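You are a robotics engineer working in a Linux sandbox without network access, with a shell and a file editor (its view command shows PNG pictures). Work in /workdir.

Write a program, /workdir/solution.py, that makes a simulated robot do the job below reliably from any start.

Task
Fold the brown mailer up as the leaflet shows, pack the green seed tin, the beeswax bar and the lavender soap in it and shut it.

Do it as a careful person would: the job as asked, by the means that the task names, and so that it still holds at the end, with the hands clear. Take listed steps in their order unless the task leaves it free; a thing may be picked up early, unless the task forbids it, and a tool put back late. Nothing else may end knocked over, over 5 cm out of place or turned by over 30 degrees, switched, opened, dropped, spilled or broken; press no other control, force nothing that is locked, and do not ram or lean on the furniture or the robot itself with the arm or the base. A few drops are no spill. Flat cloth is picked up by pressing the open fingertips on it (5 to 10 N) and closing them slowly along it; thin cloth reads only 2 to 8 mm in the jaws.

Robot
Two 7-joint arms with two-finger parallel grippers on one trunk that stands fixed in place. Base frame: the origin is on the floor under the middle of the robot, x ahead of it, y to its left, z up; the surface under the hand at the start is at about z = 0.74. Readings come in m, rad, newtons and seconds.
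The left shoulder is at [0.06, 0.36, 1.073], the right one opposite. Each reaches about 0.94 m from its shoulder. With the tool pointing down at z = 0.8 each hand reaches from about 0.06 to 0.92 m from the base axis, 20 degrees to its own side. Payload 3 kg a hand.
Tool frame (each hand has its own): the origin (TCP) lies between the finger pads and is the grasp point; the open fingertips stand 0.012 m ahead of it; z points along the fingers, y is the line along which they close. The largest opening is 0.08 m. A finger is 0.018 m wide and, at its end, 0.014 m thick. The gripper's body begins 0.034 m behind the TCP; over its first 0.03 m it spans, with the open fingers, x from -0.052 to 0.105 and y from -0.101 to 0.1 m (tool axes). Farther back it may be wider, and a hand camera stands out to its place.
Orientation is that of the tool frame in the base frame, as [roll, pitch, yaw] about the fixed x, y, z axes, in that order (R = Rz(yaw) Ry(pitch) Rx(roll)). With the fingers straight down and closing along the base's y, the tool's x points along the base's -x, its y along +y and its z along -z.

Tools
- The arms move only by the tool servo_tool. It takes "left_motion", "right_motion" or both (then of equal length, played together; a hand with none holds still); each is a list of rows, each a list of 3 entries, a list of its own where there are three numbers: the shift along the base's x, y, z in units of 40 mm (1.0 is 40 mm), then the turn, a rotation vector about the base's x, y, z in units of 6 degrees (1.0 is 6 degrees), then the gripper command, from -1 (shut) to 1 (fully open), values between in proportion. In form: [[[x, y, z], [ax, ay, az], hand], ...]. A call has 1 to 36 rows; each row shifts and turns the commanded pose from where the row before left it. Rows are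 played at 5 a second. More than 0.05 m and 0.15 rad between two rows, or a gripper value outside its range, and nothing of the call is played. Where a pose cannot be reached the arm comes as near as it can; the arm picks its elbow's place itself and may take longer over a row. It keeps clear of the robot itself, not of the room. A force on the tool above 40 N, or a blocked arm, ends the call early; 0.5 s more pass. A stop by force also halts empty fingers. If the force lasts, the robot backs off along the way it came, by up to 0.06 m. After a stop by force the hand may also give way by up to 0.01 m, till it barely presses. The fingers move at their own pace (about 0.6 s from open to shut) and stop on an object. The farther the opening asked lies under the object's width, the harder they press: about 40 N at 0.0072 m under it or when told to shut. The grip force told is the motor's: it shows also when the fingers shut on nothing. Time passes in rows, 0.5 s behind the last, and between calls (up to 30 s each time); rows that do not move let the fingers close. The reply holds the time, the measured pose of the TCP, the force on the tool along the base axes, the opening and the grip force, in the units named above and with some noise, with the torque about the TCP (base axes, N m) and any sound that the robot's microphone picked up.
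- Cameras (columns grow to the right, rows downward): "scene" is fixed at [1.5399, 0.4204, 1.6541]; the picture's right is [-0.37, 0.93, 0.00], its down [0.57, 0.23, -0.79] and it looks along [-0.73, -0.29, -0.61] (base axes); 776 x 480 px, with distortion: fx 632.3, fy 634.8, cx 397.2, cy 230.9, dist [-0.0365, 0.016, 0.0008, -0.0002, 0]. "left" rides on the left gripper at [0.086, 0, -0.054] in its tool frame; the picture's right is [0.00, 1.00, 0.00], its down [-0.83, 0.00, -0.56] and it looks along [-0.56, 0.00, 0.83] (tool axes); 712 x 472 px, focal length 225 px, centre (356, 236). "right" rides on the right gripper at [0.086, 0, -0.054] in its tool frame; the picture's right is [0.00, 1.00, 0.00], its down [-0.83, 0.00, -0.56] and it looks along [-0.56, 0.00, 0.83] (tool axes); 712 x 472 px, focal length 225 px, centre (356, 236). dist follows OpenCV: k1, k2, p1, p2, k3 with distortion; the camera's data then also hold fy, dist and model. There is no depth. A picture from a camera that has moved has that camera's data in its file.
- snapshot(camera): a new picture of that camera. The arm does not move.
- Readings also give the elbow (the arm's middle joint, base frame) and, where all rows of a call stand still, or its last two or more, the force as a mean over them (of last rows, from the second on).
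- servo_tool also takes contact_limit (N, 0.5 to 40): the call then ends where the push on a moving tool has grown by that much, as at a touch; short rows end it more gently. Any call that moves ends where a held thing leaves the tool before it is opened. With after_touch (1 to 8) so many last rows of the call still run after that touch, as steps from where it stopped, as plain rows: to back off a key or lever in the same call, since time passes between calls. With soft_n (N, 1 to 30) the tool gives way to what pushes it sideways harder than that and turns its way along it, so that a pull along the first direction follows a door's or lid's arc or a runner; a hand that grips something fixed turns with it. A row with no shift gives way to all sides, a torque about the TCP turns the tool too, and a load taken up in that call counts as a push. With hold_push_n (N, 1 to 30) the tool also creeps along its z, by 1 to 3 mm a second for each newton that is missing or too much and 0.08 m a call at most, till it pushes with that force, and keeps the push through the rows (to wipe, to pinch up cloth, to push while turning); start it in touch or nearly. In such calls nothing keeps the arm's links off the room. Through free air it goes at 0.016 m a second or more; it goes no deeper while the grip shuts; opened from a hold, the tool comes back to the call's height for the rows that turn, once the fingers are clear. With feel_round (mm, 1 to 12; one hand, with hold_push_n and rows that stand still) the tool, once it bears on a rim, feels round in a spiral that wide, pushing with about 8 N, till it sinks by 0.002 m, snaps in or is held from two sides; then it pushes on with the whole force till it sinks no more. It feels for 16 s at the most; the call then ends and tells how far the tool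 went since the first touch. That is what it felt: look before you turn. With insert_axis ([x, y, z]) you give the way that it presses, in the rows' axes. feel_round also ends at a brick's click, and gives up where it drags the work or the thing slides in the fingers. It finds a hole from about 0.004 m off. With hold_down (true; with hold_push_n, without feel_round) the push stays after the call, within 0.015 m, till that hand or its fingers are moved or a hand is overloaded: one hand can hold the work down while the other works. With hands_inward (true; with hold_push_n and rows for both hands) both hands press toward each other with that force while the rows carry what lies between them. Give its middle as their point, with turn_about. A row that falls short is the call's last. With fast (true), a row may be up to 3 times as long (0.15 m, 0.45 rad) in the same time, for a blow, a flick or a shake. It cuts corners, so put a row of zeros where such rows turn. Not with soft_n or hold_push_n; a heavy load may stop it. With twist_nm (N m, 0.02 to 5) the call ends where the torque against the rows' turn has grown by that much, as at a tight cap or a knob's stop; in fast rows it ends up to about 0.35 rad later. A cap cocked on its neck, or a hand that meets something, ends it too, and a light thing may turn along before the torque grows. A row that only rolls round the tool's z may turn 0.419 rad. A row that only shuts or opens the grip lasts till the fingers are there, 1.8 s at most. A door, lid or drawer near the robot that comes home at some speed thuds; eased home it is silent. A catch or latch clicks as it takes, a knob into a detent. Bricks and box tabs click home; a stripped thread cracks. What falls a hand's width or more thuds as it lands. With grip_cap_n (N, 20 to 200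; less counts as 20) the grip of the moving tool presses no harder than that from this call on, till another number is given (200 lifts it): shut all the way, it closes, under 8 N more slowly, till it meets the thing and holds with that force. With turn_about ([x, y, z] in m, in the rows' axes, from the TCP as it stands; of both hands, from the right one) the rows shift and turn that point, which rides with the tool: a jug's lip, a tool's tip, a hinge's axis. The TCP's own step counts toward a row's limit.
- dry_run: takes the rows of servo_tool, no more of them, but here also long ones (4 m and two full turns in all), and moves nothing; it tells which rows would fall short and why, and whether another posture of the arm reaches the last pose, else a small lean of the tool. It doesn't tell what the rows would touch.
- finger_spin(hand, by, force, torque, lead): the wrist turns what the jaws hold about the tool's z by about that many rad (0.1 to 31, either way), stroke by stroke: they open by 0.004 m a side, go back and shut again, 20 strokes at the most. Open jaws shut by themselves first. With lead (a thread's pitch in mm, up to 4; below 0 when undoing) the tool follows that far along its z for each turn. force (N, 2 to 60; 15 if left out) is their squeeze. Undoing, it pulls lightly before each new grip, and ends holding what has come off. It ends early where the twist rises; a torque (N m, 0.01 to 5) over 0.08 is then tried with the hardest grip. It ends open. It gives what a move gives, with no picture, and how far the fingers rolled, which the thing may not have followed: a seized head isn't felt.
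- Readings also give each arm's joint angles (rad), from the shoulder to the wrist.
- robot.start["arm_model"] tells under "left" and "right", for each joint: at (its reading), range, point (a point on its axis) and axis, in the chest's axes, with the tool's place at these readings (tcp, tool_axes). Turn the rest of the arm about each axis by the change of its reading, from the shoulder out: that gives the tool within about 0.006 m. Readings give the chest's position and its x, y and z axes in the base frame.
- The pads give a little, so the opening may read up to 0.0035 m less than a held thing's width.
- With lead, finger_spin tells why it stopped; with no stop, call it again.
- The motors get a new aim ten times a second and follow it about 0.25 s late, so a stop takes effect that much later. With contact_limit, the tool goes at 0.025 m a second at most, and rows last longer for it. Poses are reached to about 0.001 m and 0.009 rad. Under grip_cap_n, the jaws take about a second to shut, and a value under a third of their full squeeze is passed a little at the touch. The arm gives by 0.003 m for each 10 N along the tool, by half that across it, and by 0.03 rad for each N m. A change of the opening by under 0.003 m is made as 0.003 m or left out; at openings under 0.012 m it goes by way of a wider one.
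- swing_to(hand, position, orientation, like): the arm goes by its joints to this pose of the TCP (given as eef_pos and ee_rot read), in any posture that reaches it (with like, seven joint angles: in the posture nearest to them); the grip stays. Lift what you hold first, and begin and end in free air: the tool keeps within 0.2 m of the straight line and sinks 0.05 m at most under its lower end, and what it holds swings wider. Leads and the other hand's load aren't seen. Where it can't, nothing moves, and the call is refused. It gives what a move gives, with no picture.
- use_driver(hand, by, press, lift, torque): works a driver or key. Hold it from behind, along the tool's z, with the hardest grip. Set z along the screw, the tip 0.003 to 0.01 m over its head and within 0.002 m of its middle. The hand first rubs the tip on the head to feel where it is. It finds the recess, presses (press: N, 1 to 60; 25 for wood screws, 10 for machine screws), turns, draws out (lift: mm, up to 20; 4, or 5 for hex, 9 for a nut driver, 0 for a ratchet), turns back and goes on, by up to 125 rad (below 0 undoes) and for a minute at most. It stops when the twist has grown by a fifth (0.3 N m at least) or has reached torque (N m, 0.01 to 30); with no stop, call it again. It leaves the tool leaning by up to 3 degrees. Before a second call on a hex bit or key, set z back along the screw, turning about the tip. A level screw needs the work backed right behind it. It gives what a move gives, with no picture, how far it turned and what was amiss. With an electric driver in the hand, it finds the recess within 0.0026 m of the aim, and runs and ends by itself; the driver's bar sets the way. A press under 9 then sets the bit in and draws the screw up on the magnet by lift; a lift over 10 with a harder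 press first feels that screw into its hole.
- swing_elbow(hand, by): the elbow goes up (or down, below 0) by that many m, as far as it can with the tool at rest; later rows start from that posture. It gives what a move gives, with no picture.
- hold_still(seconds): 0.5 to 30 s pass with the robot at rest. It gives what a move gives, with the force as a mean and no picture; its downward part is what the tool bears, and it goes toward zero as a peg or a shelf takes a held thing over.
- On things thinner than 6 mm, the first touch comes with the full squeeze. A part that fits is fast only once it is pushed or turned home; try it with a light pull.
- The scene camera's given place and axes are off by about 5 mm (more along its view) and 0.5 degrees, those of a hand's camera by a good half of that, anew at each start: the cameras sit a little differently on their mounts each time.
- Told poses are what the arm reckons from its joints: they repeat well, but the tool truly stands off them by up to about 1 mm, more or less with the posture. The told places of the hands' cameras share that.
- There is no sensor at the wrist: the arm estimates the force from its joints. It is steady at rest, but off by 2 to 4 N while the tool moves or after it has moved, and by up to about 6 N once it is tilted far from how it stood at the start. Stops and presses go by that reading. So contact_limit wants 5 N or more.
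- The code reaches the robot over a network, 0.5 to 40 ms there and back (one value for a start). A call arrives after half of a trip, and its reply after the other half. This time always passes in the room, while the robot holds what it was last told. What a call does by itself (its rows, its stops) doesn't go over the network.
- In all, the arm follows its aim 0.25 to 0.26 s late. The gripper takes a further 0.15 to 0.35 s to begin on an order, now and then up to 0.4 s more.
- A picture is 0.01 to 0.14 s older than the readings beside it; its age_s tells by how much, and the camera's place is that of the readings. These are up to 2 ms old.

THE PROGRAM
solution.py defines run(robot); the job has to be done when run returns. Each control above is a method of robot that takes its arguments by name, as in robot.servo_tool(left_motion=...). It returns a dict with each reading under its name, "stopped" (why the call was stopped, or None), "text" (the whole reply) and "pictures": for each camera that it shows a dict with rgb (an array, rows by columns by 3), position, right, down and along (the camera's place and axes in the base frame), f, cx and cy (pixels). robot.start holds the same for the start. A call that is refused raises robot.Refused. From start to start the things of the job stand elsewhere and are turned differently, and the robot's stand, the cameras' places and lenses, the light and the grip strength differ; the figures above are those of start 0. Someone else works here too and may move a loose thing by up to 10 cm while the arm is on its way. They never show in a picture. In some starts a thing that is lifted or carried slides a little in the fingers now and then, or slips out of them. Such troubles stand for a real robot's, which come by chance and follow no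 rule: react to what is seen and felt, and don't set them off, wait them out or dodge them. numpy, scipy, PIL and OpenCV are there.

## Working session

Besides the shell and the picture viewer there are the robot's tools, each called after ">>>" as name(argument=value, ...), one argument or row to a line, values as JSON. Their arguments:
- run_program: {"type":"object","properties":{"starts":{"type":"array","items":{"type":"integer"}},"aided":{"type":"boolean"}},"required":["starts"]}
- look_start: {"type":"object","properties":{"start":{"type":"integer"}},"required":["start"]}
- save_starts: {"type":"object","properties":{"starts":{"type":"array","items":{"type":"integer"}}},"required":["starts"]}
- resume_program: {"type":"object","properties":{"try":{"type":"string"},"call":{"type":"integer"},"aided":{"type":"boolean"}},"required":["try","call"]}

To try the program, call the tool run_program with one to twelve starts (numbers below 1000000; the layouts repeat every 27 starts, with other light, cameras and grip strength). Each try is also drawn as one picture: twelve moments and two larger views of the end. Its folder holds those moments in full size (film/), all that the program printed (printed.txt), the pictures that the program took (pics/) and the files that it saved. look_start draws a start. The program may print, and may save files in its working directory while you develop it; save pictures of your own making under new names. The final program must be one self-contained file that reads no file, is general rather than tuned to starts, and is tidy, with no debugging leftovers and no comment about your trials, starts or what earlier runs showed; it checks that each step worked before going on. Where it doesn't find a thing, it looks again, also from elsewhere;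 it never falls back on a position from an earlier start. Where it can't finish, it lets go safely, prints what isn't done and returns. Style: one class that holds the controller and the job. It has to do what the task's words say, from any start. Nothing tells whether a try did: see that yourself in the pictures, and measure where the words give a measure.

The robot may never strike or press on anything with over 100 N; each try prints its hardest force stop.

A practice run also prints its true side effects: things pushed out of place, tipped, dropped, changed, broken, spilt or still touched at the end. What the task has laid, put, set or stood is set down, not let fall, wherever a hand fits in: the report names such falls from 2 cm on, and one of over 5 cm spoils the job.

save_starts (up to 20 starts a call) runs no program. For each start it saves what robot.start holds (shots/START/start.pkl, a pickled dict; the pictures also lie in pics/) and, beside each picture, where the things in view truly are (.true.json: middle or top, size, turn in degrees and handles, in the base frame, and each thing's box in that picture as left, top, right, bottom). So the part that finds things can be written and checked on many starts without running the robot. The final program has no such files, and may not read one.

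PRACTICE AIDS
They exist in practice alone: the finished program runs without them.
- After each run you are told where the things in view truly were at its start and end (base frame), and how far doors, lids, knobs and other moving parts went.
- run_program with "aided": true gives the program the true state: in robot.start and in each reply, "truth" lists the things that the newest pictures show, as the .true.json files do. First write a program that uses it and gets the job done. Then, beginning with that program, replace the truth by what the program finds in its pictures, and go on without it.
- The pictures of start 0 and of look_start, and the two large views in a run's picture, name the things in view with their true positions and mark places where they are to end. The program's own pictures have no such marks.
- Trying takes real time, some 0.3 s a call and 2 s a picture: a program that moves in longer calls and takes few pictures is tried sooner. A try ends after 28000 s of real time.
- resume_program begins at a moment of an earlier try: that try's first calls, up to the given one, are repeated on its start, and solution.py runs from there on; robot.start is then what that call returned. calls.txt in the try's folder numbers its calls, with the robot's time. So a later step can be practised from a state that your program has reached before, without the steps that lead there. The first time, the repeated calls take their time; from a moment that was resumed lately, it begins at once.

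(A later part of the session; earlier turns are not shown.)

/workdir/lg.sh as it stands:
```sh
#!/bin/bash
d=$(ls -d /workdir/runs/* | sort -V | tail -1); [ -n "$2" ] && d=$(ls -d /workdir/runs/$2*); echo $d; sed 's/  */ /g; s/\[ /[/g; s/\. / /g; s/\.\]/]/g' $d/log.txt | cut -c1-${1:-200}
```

```bash
cd /workdir && ./lg.sh 200 073_start6 | awk '/== step 4/,/== step 5/' | cut -c1-170 | tail -32; ./lg.sh 200 073_start15 | sed -n '/^ 4[0-9] /,/^ 59 /p' | cut -c1-170 | head -24
```

```text
 266 445s let_go:474<recover:1726<recover:1854 r [58.9 -68.2 120.5] e[-0.4 -2.5 1.4] F[0.4 -0.6 -0.6] g18.6 fw=40 y=12 tilt=49 
 267 447s grip:447<let_go:475<recover:1726 r [58.8 -68.1 120.3] e[-0.5 -2.4 1.1] F[-0 -0.5 -0.1] g2.7 fw=36 bw=48 x=555 y=7 
 268 451s let_go:478<recover:1726<recover:1854 r [59.1 -60.3 40.9] e[-0 -1.3 1.4] F[-0.1 -0.2 0.7] g2.7 fw=83 bw=46 y=33 tilt=3 
 269 452s grip:447<let_go:473<recover:1726 r [59.3 -60.4 41.1] e[0.2 -1.4 1.7] F[0.5 -1.3 1.6] g18.6 y=40 
 270 454s let_go:474<recover:1726<recover:1854 r [59 -67.8 119.7] e[-0.3 -2.1 0.6] F[-0.3 0.6 -0.7] g18.6 fw=40 y=12 tilt=49 
 271 456s grip:447<let_go:475<recover:1726 r [58.9 -67.4 120.2] e[-0.4 -1.7 1.1] F[0.8 -0.5 -0.4] g2.7 fw=36 bw=48 y=7 
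 272 460s let_go:478<recover:1726<recover:1854 r [59 -60.2 40.6] e[-0.1 -1.2 1.1] F[-0.9 -0.4 1.9] g2.7 fw=83 bw=46 y=33 tilt=3 
 273 461s grip:447<let_go:473<recover:1726 r [59.1 -60.3 40.8] e[0 -1.3 1.3] F[-1 0 1.9] g18.6 x=557 y=42 yaw=-1 
 274 463s let_go:474<recover:1726<recover:1854 r [59 -67.2 120.3] e[-0.3 -1.5 1.2] F[-0.1 -0.1 0.3] g18.6 fw=38 y=15 tilt=49 
 275 465s grip:447<let_go:475<recover:1726 r [59 -67.5 119.8] e[-0.3 -1.8 0.7] F[-0.2 -0.1 0.8] g2.7 fw=36 y=8 
 276 469s let_go:478<recover:1726<recover:1854 r [58.9 -60 40.8] e[-0.2 -0.9 1.4] F[0.3 -0.9 1.7] g2.7 fw=82 y=34 tilt=3 
TROUBLE in recover RuntimeError('the card clings to the right hand') let_go:479<recover:1726
 277 472s travel:520<pin:1343<crease_back:1387 l [-64.8 83.7 90.7] e F[-1.4 -0.3 -0.5] g0.0 bw=40 tf=73 
 280 LOOK look:903<pin:1344<crease_back:1387 1s [39, -25, -64, -68] moved [0 0 0] ERR [1 5 0.5] fw=-5 bw=-40 tf=-74
TROUBLE RuntimeError('the mailer is not to be made out') track:898<track:1843<look:903<pin:1344<crease_back:1387
-- creasing the back wall: fw=82 bw=40 tf=73 x=556 y=34 tilt=3 est [557 39 0.5 76.7 -0.3 1 -1.4 -0.7 1.1 -0.7 1.9 0.7 -2 -1.9 -0.2 -0.6 1.2 -0.4 0.5]
 281 474s recover:1719<recover:1854 l [-64.8 83.8 90.8] e[0 0.1 0.1] F[-1.4 -0.3 -0.5] g0.0 | r [58.9 -61.4 41.8] e[-0.2 -1.6 1.1] F[0.4 0.4 0.4] g2.7 
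 282 475s grip:447<let_go:473<recover:1726 l [-64.8 83.7 90.8] e[0 0 0.1] F[-1.2 -0.3 -0.5] g0.0 
 283 477s let_go:474<recover:1726<recover:1854 l [-64.3 114.1 165.2] e[0.4 0.4 0.3] F[-1 -1.3 -0.9] g0.0 
 284 477s grip:447<let_go:475<recover:1726 l [-64.4 114 165 ] e[0.4 0.3 0.1] F[-1.1 -1.2 -0.9] g0.0 
 285 478s grip:447<let_go:473<recover:1726 r [58.9 -61.1 41.9] e[-0.2 -1.4 1.2] F[0.5 -0.6 0.3] g18.6 fw=40 x=554 y=45 yaw=3 tilt=12 
 286 481s let_go:474<recover:1726<recover:1854 r [59 -68 121.1] e[-0.2 -1 0.7] F[-0.5 -0.6 0.9] g18.6 bw=42 tilt=0 
 287 482s grip:447<let_go:475<recover:1726 r [59 -67.9 121.1] e[-0.2 -0.9 0.7] F[-0.5 -0.6 1.1] g0.0 
 288 484s rise:444<recover:1730<recover:1854 l [-64.7 113.9 295 ] e[0.1 0.2 0.1] F[-1.1 -0.2 0.5] g0.0 
 289 486s rise:444<recover:1730<recover:1854 r [58.7 -67.7 251.6] e[-0.5 -0.7 1.2] F[0.9 -0.9 0.3] g0.0 
 290 488s travel:519<park:547<recover:1731 l [-65 113.5 435.5] e[-0.2 -0.1 0.6] F[-1.4 -1.1 -0.5] g0.0 
 291 492s travel:520<park:547<recover:1731 l [-57.6 200.5 435 ] e F[-1.8 -0.9 -0.5] g0.0 
 292 493s travel:528<park:547<recover:1731 l [-59 200.5 314.5] e[-0.9 -0.1 -0.5] F[-1.6 -1.2 -0.2] g0.0 
 293 496s travel:520<park:547<recover:1731 r [-62.6 -199.6 314.6] e F[-0.2 -0.5 0 ] g0.0 
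 296 LOOK look:903<recover:1732<recover:1854 2s [203, 203, -55] moved [-4 3.8 2.9] fw=39 bw=41 ERR [-1.4 -0.2 -0.2] tf=-81
== ok creasing the back wall tries 2 real 447s
== step 5 standing both walls up at call 296
 40 59s set_down:1026<clear_table:1047 l [-201.4 260.4 5.8] e[0.8 -0.3 1.8] F[-1.1 -1.4 -0.6] g33.3 STOP stopped in row 4 (left hand): the force on the tool changed by as
 41 60s grip:447<set_down:1027<clear_table:1047 l [-201.5 260.3 5.8] e[-0 -0.1 0 ] F[-1.2 -1.5 -0.3] g49.3 
 42 61s rise:444<set_down:1028<clear_table:1047 l [-201.3 260 66 ] e[0.1 -0.4 0.2] F[0.3 -0.5 -0.6] g49.3 
 43 GOOD beeswax bar [304 54.3 0 ] 169 moved 0.4 ERR [-1 0.3 0 ] -0 t0
 44 66s travel:520<pick:999<clear_table:1039 l [193.8 -230.3 79 ] e F[-0.4 -1.1 -0.2] g49.3 
 45 67s travel:528<pick:999<clear_table:1039 l [194 -230.6 79.3] e[0.1 -0.2 -0.2] F[-0.2 -1 -0.3] g65.5 
 46 GOOD green seed tin [924.3 200.5 0 ] 8 moved 2.7 ERR [-0.7 -1.5 0 ] -0 t0
 47 68s pick:1002<clear_table:1039 l [192.8 -232.6 33.8] e[0.2 -0.1 0.4] F[-0.6 -1.7 -0.1] g65.5 
 48 GOOD green seed tin [924.3 200.3 0 ] 8 moved 0.2 ERR [-0.7 -1.7 0 ] -0 t0
 49 70s pick:1003<clear_table:1039 l [193 -232.8 10.4] e[0.5 -0.4 1 ] F[-0.5 -1.2 -0.4] g65.5 
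 50 GOOD green seed tin [924.7 200.5 0 ] 8 moved 0.5 ERR [-0.3 -1.5 0 ] 0 t0
 51 72s grip:447<pick:1005<clear_table:1039 l [192.6 -232.5 9.6] e[0.2 -0.1 0.2] F[-0.3 -1.2 -0.4] g42.3 
 52 73s pick:1006<clear_table:1039 l [192.4 -232.2 21.2] e[-0.1 0.2 -0.2] F[-0.6 -0.4 -1.5] g42.3 
 53 81s clear_table:1046 l [-423 41.7 45.8] e[22.3 1 26.4] F[0.9 -0.8 -1.2] g42.3 
 54 82s clear_table:1046 l [-445.5 41.1 20.1] e[-0.2 0.4 0.7] F[0.1 -1.5 0 ] g42.3 
 55 83s set_down:1026<clear_table:1047 l [-445.5 40.8 9.9] e[-0.1 0.1 2.9] F[0.9 -1.2 -0.2] g42.3 STOP stopped in row 4 (left hand): the force on the tool changed by as m
 56 84s grip:447<set_down:1027<clear_table:1047 l [-445.4 40.8 9.9] e[0.1 0 0 ] F[1.1 -1.1 -0.1] g58.4 
 57 86s rise:444<set_down:1028<clear_table:1047 l [-444.6 41.2 70.2] e[0.9 0.4 0.3] F[0.8 -1.4 -1.6] g58.4 
 58 GOOD green seed tin [404 -262.7 0 ] -21 moved 0.9 ERR [-1 -0.7 0 ] -0 t0
-- making room: x=627 y=125 yaw=64 est [626.2 125.1 64.7 0 0 0 0 0 0 0 0 0 0 0 0 0 0 0 0 ]
== ok making room tries 1 real 79s
== step 2 laying the blank out at call 58
 59 88s travel:519<park:547<lay_out:1283 l [-445.2 41.5 249.8] e[0.3 0.7 -0.1] F[-0.4 -0.2 -0.2] g58.4 
```

```bash
cd /workdir && ./lg.sh 200 073_start12 | cut -c1-190 | sed -n '2,52p' | grep -v "grip:\|rise:\|park:"
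```

```text
== step 0 finding the things at call 0
 1 1s survey:1697 l [384 409.8 330.1] e[-0.3 0.2 0.1] F[0.9 -0.8 -1.1] g80.2 | r [480.9 60.7 330.1] e[-0.4 -0.2 0.1] F[0.1 0 -0.4] g80.2 x=650 y=282 yaw=-72 
 5 5s look_from:907<survey:1707 l [-238.8 -85.1 330.3] e[0.7 -0.1 0.3] F[0.1 -0.6 0.4] g80.2 | r [121.3 -202.8 330.8] e[-0.7 -0.4 0.8] F[0.9 -0.2 0.8] g80.2 
 9 8s look_from:907<survey:1707 l [-189.7 65.5 330.3] e[0.6 -0.6 0.3] F[-1.6 -1.4 1.8] g80.2 | r [170.4 -52.5 330 ] e[-0.6 -1.1 0 ] F[-0.3 -0.5 0.3] g80.2 
 CALIB [2.3 2.9 1.7 -0.3 0.3 -0.5] [0.2 -1.8 3.4 -0.2 0.2 0.1] [-0.3 -2.2 1.3 -0.3 -0 0.2] err [0.5 -0.5 0.1] scores [104.7 91.1 94.3 104.5 91.7 98.1 104.2 91.2 114.9]
 12 SEEK green seed tin [643.9 581.1 0 ] 118 ERR [-0.1 -0.9 0 ] -1 t0
 12 SEEK lavender soap [617.5 -23.5 0 ] 4 ERR [-0.5 0.5 0 ] -0 t0
 12 SEEK beeswax bar [756.4 547.4 0 ] 91 ERR [1.4 -0.6 0 ] 0 t0
 PLAN (array([656 , 113.5, 0 ]), np.int64(0)) from [650.5 281.5 -71.9] leaflet (array([968., 182., 0]), -90)
-- finding the things: x=650 y=282 yaw=-72 est [650.5 281.5 -71.9 0 0 0 0 0 0 0 0 0 0 0 0 0 0 0 0 ]
== ok finding the things tries 1 real 28s
== step 1 making room at call 12
 14 20s travel:520<pick:999<clear_table:1039 r [279.9 -126.2 76.8] e F[-0.5 -0 0.4] g80.2 
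 15 21s travel:528<pick:999<clear_table:1039 r [279.1 -125.8 76.4] e[-0.5 0.1 0 ] F[0.5 0.3 0.3] g61.9 
 16 GOOD lavender soap [618.1 -23.6 0 ] 4 moved 0.6 ERR [0.1 0.4 0 ] -0 t0
 17 22s pick:1002<clear_table:1039 r [279.5 -124.9 29.7] e[-0.4 0.5 -0.7] F[-0 0.9 1.1] g61.9 
 18 GOOD lavender soap [619 -23.6 0 ] 3 moved 1.2 ERR [1 0.4 0 ] -1 t0
 19 24s pick:1003<clear_table:1039 r [279.4 -124.6 5.8] e[-0.8 0 -0.6] F[-0.4 -0.3 1 ] g61.9 
 20 GOOD lavender soap [618.8 -23.6 0 ] 4 moved 0.5 ERR [0.8 0.4 0 ] -0 t0
 22 28s pick:1006<clear_table:1039 r [280.2 -124.3 18 ] e[-0.1 0.3 -0.4] F[-1.7 0.8 -0.5] g39.5 
 23 31s clear_table:1046 r [360.2 -208.5 16.3] e[-0.4 0.1 -0.1] F[-0.4 -0.6 0 ] g39.5 
 24 32s set_down:1026<clear_table:1047 r [360.1 -208.7 5.9] e[-0.4 -0.1 1.9] F[-0.9 0.6 -0.1] g39.5 STOP stopped in row 4 (right hand): the force on the tool changed by as much as was asked;
 27 GOOD lavender soap [563.5 -125.2 0 ] 3 moved 1.2 ERR [0.5 0.8 0 ] -1 t0
 28 37s travel:520<pick:999<clear_table:1039 r [359.7 -208.4 76.3] e F[-0.9 -0.3 -0.4] g55.5 
 29 38s travel:528<pick:999<clear_table:1039 r [359.4 -209.3 76.3] e[-0.2 -0.4 -0.1] F[-0.3 -1 -0.2] g62.3 
 30 GOOD lavender soap [563.3 -125.6 0 ] 4 moved 0.9 ERR [0.3 0.4 0 ] -0 t0
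 31 39s pick:1002<clear_table:1039 r [360.1 -210.1 30.4] e[0.2 -0.8 0 ] F[-0.3 -0.4 1.2] g62.3 
 32 GOOD lavender soap [563.1 -125.2 0 ] 3 moved 0.7 ERR [0.1 0.8 0 ] -1 t0
 33 41s pick:1003<clear_table:1039 r [359.2 -210 6.3] e[-0.2 -0.7 -0.1] F[-0.1 0.6 0.7] g62.3 
 34 GOOD lavender soap [563.4 -125.1 0 ] 3 moved 0.8 ERR [0.4 0.9 0 ] -1 t0
 36 44s pick:1006<clear_table:1039 r [359.5 -209.4 18.4] e[0.1 -0.1 0 ] F[-0.2 0.4 0.1] g39.5 
 37 47s clear_table:1046 r [360.4 -208.5 17 ] e[-0.1 0.2 0.6] F[-1.6 0.1 0.4] g39.5 
 38 48s set_down:1026<clear_table:1047 r [360.2 -208.4 6.2] e[-0.3 0.2 2.2] F[-0.9 1.2 0.9] g39.5 STOP stopped in row 4 (right hand): the force on the tool changed by as much as was asked; t
 41 GOOD lavender soap [564.6 -125.7 0 ] 2 moved 1.1 ERR [0.6 0.3 0 ] -1 t0
 42 52s travel:520<pick:999<clear_table:1039 r [361 -208.2 76.6] e F[-0 -0.4 -0.4] g55.5 
 43 53s travel:528<pick:999<clear_table:1039 r [360.2 -207.6 76.4] e[-0.2 0.5 0 ] F[-0.7 -0.8 -0.5] g62.3 
 44 GOOD lavender soap [564.9 -125.3 0 ] 3 moved 1.1 ERR [0.9 0.7 0 ] -0 t0
 45 54s pick:1002<clear_table:1039 r [359 -207.4 30.3] e[-1.2 0.2 -0.1] F[0.3 -0.7 1.1] g62.3 
 46 GOOD lavender soap [564.6 -125.1 0 ] 2 moved 0.6 ERR [0.6 0.9 0 ] -1 t0
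 47 56s pick:1003<clear_table:1039 r [359.2 -207.9 6.4] e[-0.6 -0.1 0 ] F[0.3 0 1.2] g62.3 
 48 GOOD lavender soap [564.9 -124.7 0 ] 1 moved 1.2 ERR [0.9 1.3 0 ] -2 t0
 50 59s pick:1006<clear_table:1039 r [359.1 -207.3 18.5] e[-0.7 0.4 0.1] F[0.5 0.6 -0.9] g39.5 
 51 62s clear_table:1046 r [359 -208.1 16.2] e[-1.5 0.5 -0.2] F[-1.1 -0.2 0.9] g39.5 
```

View /workdir/shots/12/pics/000_scene.png

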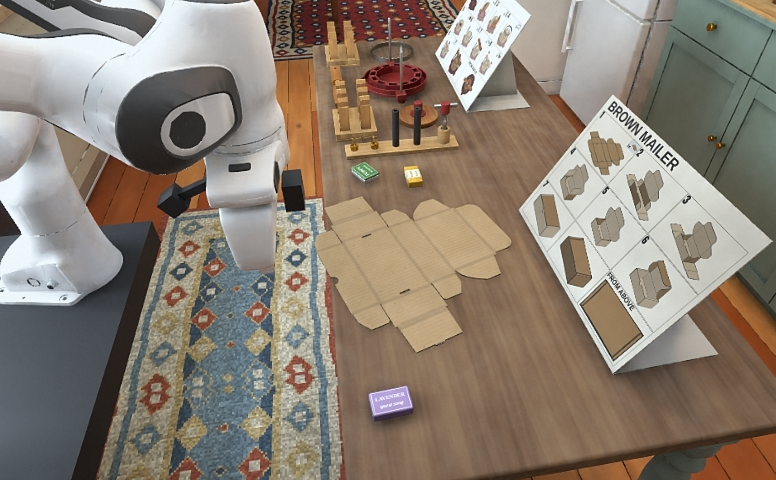

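```bash
cd /workdir && ./lg.sh 230 073_start11 | grep -B7 -A3 "TROUBLE" | cut -c1-230; echo; ./lg.sh 200 073_start6 | awk '/== step 12/,/== step 13/' | grep -B5 -A12 "TROUBLE" | cut -c1-190
```

```text
 119 LOOK look:903<lay_out:1296 1s [159, -24] moved [2.1 -2.6 0.1] ERR [0.8 0.8 -0.1] 
 120 150s travel:520<push_round:1332<lay_out:1292 l [188.1 72.5 50.9] e F[1.2 -0.1 -1.6] g0.0 
 121 157s push_round:1333<lay_out:1292 l [104.8 -129.6 41.6] e[-9.4 13.9 -49.7] F[-0.1 -0.4 -0.9] g0.0 rwt=-2 riw=-2 x=605 y=171 yaw=81 
 122 159s push_round:1333<lay_out:1292 l [113.5 -144.3 91.8] e[-0.7 -0.8 0.5] F[1.5 -0.8 -1.1] g0.0 
 125 LOOK look:903<push_round:1336<lay_out:1292 1s [-44, -45, -41, 153, 153] moved [1.9 15.2 30.3] ERR [1.3 0.4 0.1] 
 126 162s travel:520<push_round:1332<lay_out:1292 l [188.2 71.6 51.3] e F[-0.7 -0.4 0.2] g0.0 
 127 167s push_round:1333<lay_out:1292 l [152.8 -60.4 2.4] e[-0.6 35.8 -88.9] F[1.6 1.2 0.8] g0.0 | r [7.7 47.1 3.7] e[1.3 -1.8 3.4] F[0.2 -1.4 0.9] g0.0 rwt=0 y=166 yaw=76 STOP stopped in row 23 (left hand): the force on the tool
TROUBLE RuntimeError('stopped in row 23 (left hand): the force on the tool passed its limit at 40 N (the readings are from after the stop); the commanded pose is now the measured one') move:419<go:430<push_round:1333<lay_out:1292
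-- laying the blank out: x=606 y=166 yaw=76 est [606.7 171.2 -278.9 0.1 0.3 -0.3 -0.2 0.4 0.4 0.1 -1.3 -2 -1 0.5 2.3 1.8 -1.8 -2 -2.9]
 128 167s recover:1719<recover:1854 l [153.1 -60.2 2.4] e[0.4 0.3 0 ] F[1.6 1 0.4] g0.0 | r [7.8 47.1 3.6] e[0.1 0 -0.1] F[-0 -1 0.6] g0.0 
 129 168s grip:447<let_go:473<recover:1726 r [7.9 47 3.7] e[0.2 -0.1 0 ] F[-0.1 -0.9 0.4] g0.0 

 569 LOOK look:903<take_hold:1201<fold_tuck:1608 1s [209, -17] moved [0.7 0.4 -0 ] ERR [-0.5 0.3 -0 ] lid=-4 tf=-111
 570 1037s take_hold:1202<fold_tuck:1608 r [90.3 -44.2 69.6] e[0.3 -0.6 0 ] F[2.9 -0.4 -0.6] g36.1 
 571 1039s take_hold:1203<fold_tuck:1608 r [89.7 -22.6 42 ] e[-0.3 -0.6 -0 ] F[1 0.1 -0.2] g36.1 
 572 1040s grip:447<take_hold:1205<fold_tuck:1608 r [90 -22.5 41.9] e[0 -0.5 -0.1] F[1 0.2 -1 ] g9.5 
573 REFUSED swing_to it found no way there; nothing moved travel:520<take_hold:1200<fold_tuck:1609
TROUBLE RuntimeError('no free way for the left hand') travel:532<come:538<take_hold:1200<fold_tuck:1609
-- folding the tuck flap: fw=90 bw=89 lid=-21 tf=71 rfe=90 rbe=90 row=90 rwt=89 riw=92 rlw=94 lfe=89 lbe=90 low=90 lwt=92 liw=87 llw=93 x=615 y=96 yaw=-89 est [614.1 95.9 -89.1 89.6 90.9 -25
 574 1041s recover:1719<recover:1854 l [-201.6 -90.8 315.5] e[0 0 0] F[1 -1.7 -0.6] g0.8 | r [90 -22.5 41.9] e[0 0 0] F[0.9 0.2 -1 ] g9.5 
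 575 1042s grip:447<let_go:473<recover:1726 r [90 -22.5 41.9] e[0 0 0] F[0.9 0.1 -0.9] g25.5 
 576 1045s let_go:474<recover:1726<recover:1854 r [90.6 -71.8 104.3] e[0.8 -0.1 -0.6] F[1.4 2.3 -1.5] g25.5 
 577 1046s grip:447<let_go:475<recover:1726 r [90.1 -72.2 104.3] e[0.3 -0.5 -0.7] F[1.1 1.9 -1.2] g0.0 
 578 1049s rise:444<recover:1730<recover:1854 r [90 -72.5 234.9] e[0.2 -0.8 -0.1] F[2.4 0.9 -1.2] g0.0 
 579 1050s travel:519<park:547<recover:1731 r [89.7 -72.4 434.8] e[-0.1 -0.7 -0.2] F[1.7 0.2 -1.1] g0.0 
 580 1055s travel:520<park:547<recover:1731 r [198.7 -96.9 435 ] e F[0.8 -0.2 -1.4] g0.0 
 581 1056s travel:528<park:547<recover:1731 r [198.7 -96.7 315.1] e[0.1 0.4 0.1] F[1.2 -0.3 -1.1] g0.0 
 584 LOOK look:903<recover:1732<recover:1854 2s [257, -4] moved [-0.4 -0.4 0.1] lid=-22 tf=73 ERR [-1.2 -0 0.2] 
== ok folding the tuck flap tries 1 real 26s
== step 13 packing the lavender soap at call 584
```

```bash
cd /workdir && ./lg.sh 200 073_start25 | grep -B4 -A14 "TROUBLE RuntimeError('\(stopped\|the green\)" | cut -c1-180;  ./lg.sh 200 073_start7 | grep -B4 -A10 "TROUBLE" | cut -c1-180
```

```text
 36 GOOD beeswax bar [875.2 276.8 0 ] 93 moved 0.5 ERR [0.2 -1.2 0 ] 0 t0
 37 49s grip:447<pick:1005<clear_table:1039 l [284 -63.4 7.3] e[-0.2 0.6 -0.2] F[0 -1.1 0.2] g65.5 
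 38 50s pick:1006<clear_table:1039 l [283.5 -63.4 19.6] e[-0.7 0.7 0.1] F[1.3 -0.7 -1.3] g66.0 
 39 51s clear_table:1046 l [283.5 -63.8 26.2] e[658 87.9 8.7] F[-0.1 -0.9 -1 ] g56.0 STOP stopped in row 1 (left hand): the held thing left the tool; the commanded pose is now the 
TROUBLE RuntimeError('stopped in row 1 (left hand): the held thing left the tool; the commanded pose is now the measured one') still_held:1021<clear_table:1046
-- making room: x=589 y=232 yaw=22 est [588.9 232 21.6 0 0 0 0 0 0 0 0 0 0 0 0 0 0 0 0 ]
 40 51s recover:1719<recover:1854 l [283.1 -63.5 25.7] e[-0.4 0.2 -0.5] F[0.8 -0.2 -1.8] g40.9 | r [-278.4 -515.5 315.1] e[0.2 0 0 ] F[-1.4 -0.9 1.9] g55.4 
 41 53s set_down:1026<recover:1724<recover:1854 l [283.9 -63.8 18.9] e[0.4 0 13.8] F[0 -1.3 0.6] g6.2 STOP stopped in row 4 (left hand): the force on the tool changed by as much as
 42 54s grip:447<set_down:1027<recover:1724 l [283.9 -63.8 18.9] e[0 0 0] F[-0.1 -1.3 0.4] g22.2 
 43 55s rise:444<set_down:1028<recover:1724 l [283 -63.7 78.2] e[-1 0.1 -0.7] F[1.5 -1.8 -1.4] g22.2 
 44 57s rise:444<recover:1730<recover:1854 l [283.3 -63.3 208 ] e[-0.6 0.5 -0.9] F[-0.1 -0.9 -2.6] g22.2 
 45 60s travel:520<park:547<recover:1731 l [9.6 211.1 314.6] e F[-0.8 -1 -1.4] g22.2 
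 46 62s travel:520<park:547<recover:1731 r [-137.8 -161.6 314.9] e F[-1.2 1.3 2.2] g55.4 
 49 LOOK look:903<recover:1732<recover:1854 1s [315, -76] moved [-0.3 -0 -0 ] ERR [-0.7 -0.2 -0.2] 
 52 SEEK beeswax bar [874 276.8 0 ] 93 ERR [-2 -0.2 0 ] 0 t0
 53 67s travel:520<park:547<pick:998 r [-277.3 -515.9 314.9] e F[-1 0.1 1.3] g55.4 
 54 70s travel:520<pick:999<clear_table:1039 l [282.7 -63.9 77.4] e F[0.4 -1 -1.1] g22.2 
 55 71s travel:528<pick:999<clear_table:1039 l [283.5 -63.6 77.4] e[0.4 0.4 -0.1] F[1 -0.6 -0.4] g79.7 
 56 GOOD beeswax bar [875.5 276.2 0 ] 93 moved 1.7 ERR [-0.5 -0.8 0 ] 0 t0
--
 75 GOOD green seed tin [916.1 139.9 0 ] 133 moved 0.5 ERR [-0.9 -0.1 0 ] -0 t0
 76 101s grip:447<pick:1005<clear_table:1039 l [265.3 -194.4 9.4] e[-1 0.1 -0 ] F[0.7 -1 -0.2] g42.5 
 77 102s pick:1006<clear_table:1039 l [265.6 -194.2 21.4] e[-0.7 0.3 -0 ] F[0.3 -1.7 -2.6] g42.5 
 78 104s clear_table:1046 l [216 -157.3 46.3] e[109.5 -80.4 23.9] F[-0.6 -1.4 -0.5] g19.7 STOP stopped in row 4 (left hand): the held thing left the tool; the commanded pose is now
TROUBLE RuntimeError('the green seed tin slipped out of the jaws') still_held:1019<clear_table:1046
-- making room: x=589 y=232 yaw=22 est [588.5 232 21.6 0.3 0.4 -0.9 0.6 -0.4 -0.5 0.3 -0.4 -0.4 -0.2 -0.4 0 0.8 -0.8 -1 0.4]
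 79 105s recover:1719<recover:1854 l [216 -157.4 46.3] e[-0.1 -0.1 0 ] F[1.3 -0.8 -0.6] g0.0 | r [-278.2 -515.8 314.8] e[-1 -0.3 -0.2] F[-0.9 -0.7 0.8] g55.4 
 80 106s grip:447<let_go:473<recover:1726 l [216 -157.4 46.3] e[-0.1 -0.1 0 ] F[1.2 -0.8 -0.5] g0.0 
 81 108s let_go:474<recover:1726<recover:1854 l [186.3 -112.5 105.3] e[-0.2 0.4 -0.6] F[-0.2 -1.3 -2.2] g0.0 
 82 109s grip:447<let_go:475<recover:1726 l [186.3 -112.9 105.6] e[-0.2 -0.1 -0.3] F[-0.3 -1.7 -1.7] g0.0 
 83 111s rise:444<recover:1730<recover:1854 l [186.2 -112.9 235.3] e[-0.3 -0.1 -0.6] F[0.5 -1.7 -3.4] g0.0 
 84 112s travel:519<park:547<recover:1731 l [186.8 -112.3 435.4] e[0.4 0.5 -0.5] F[-0.1 -0.7 -0.7] g0.0 
 85 116s travel:520<park:547<recover:1731 l [10.5 210.8 435.2] e F[-0.3 -0.2 -1.9] g0.0 
 86 117s travel:528<park:547<recover:1731 l [9.6 210.9 314.4] e[-0.5 -0.3 -0.6] F[-0.8 -0.9 0.1] g0.0 
 87 119s travel:520<park:547<recover:1731 r [-137.4 -161.8 315.1] e F[-1.4 0.6 1.6] g55.4 
 90 LOOK look:903<recover:1732<recover:1854 1s [317, -72] moved [0.1 0 -0 ] ERR [-0.6 -0.2 -0.2] 
 93 SEEK green seed tin [907.2 144.6 0 ] 147 ERR [-1.8 0.6 0 ] -1 t0
 94 124s travel:520<park:547<pick:998 r [-277.5 -514.7 314.9] e F[-2.4 0.3 1.4] g55.4 
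 95 127s travel:520<pick:999<clear_table:1039 l [260.2 -194.6 79.4] e F[1.2 -0.9 -1 ] g0.0 
 46 GOOD beeswax bar [827.8 -96.3 0 ] 143 moved 0.7 ERR [-2.2 -2.3 0 ] 0 t0
 47 64s grip:447<pick:1005<clear_table:1039 r [-88.9 377.7 7.9] e[0.5 -0.9 0.4] F[-0.8 0.4 -3 ] g33.5 
 48 65s pick:1006<clear_table:1039 r [-89.1 378 20.1] e[0.3 -0.6 0.6] F[-0.6 0.9 -4.4] g33.5 
 49 67s clear_table:1046 r [-50.4 250.6 44 ] e[-314.1 288.3 26.5] F[-0.2 1.3 -4.5] g17.5 STOP stopped in row 8 (right hand): the held thing left the tool; the commanded pose is now
TROUBLE RuntimeError('the beeswax bar slipped out of the jaws') still_held:1019<clear_table:1046
-- making room: x=551 y=177 yaw=-148 est [551.3 176.3 -147.7 0 0 0 0 0 0 0 0 0 0 0 0 0 0 0 0 ]
 50 68s recover:1719<recover:1854 l [-55.9 -200.9 315.2] e[-0 0 0.1] F[0.2 0.1 -0.3] g55.4 | r [-50.3 250.2 43.9] e[0.1 -0.4 -0.1] F[-0.7 0.4 -3.5] g0.4 
 51 69s grip:447<let_go:473<recover:1726 r [-50.4 250.4 43.7] e[0.1 -0.3 -0.3] F[-0.7 0.4 -3.5] g0.4 
 52 71s let_go:474<recover:1726<recover:1854 r [-31.7 240.6 120.4] e[0.3 -0.1 -0.8] F[0 -0.5 -3.4] g0.4 
 53 71s grip:447<let_go:475<recover:1726 r [-31.9 240.6 120.9] e[0.1 -0.1 -0.3] F[-0.4 -2.2 -4.1] g0.4 
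 54 74s rise:444<recover:1730<recover:1854 r [-31.5 240.8 250.2] e[0.6 0.1 -1 ] F[-0.4 -0.4 -4.7] g0.4 
 55 77s travel:520<park:547<recover:1731 r [158 137 315.5] e F[-1 1.1 -3.1] g0.4 
 58 LOOK look:903<recover:1732<recover:1854 1s [315, 315, -42] moved [-0.2 -0.2 0 ] ERR [-0.3 -1.1 0.1] 
 61 SEEK beeswax bar [759.9 -37 0 ] 173 ERR [-0.1 -2 0 ] 0 t3
 62 81s travel:520<pick:999<clear_table:1039 r [-62.1 291.7 75.5] e F[0.1 1 -2.9] g0.4 
```

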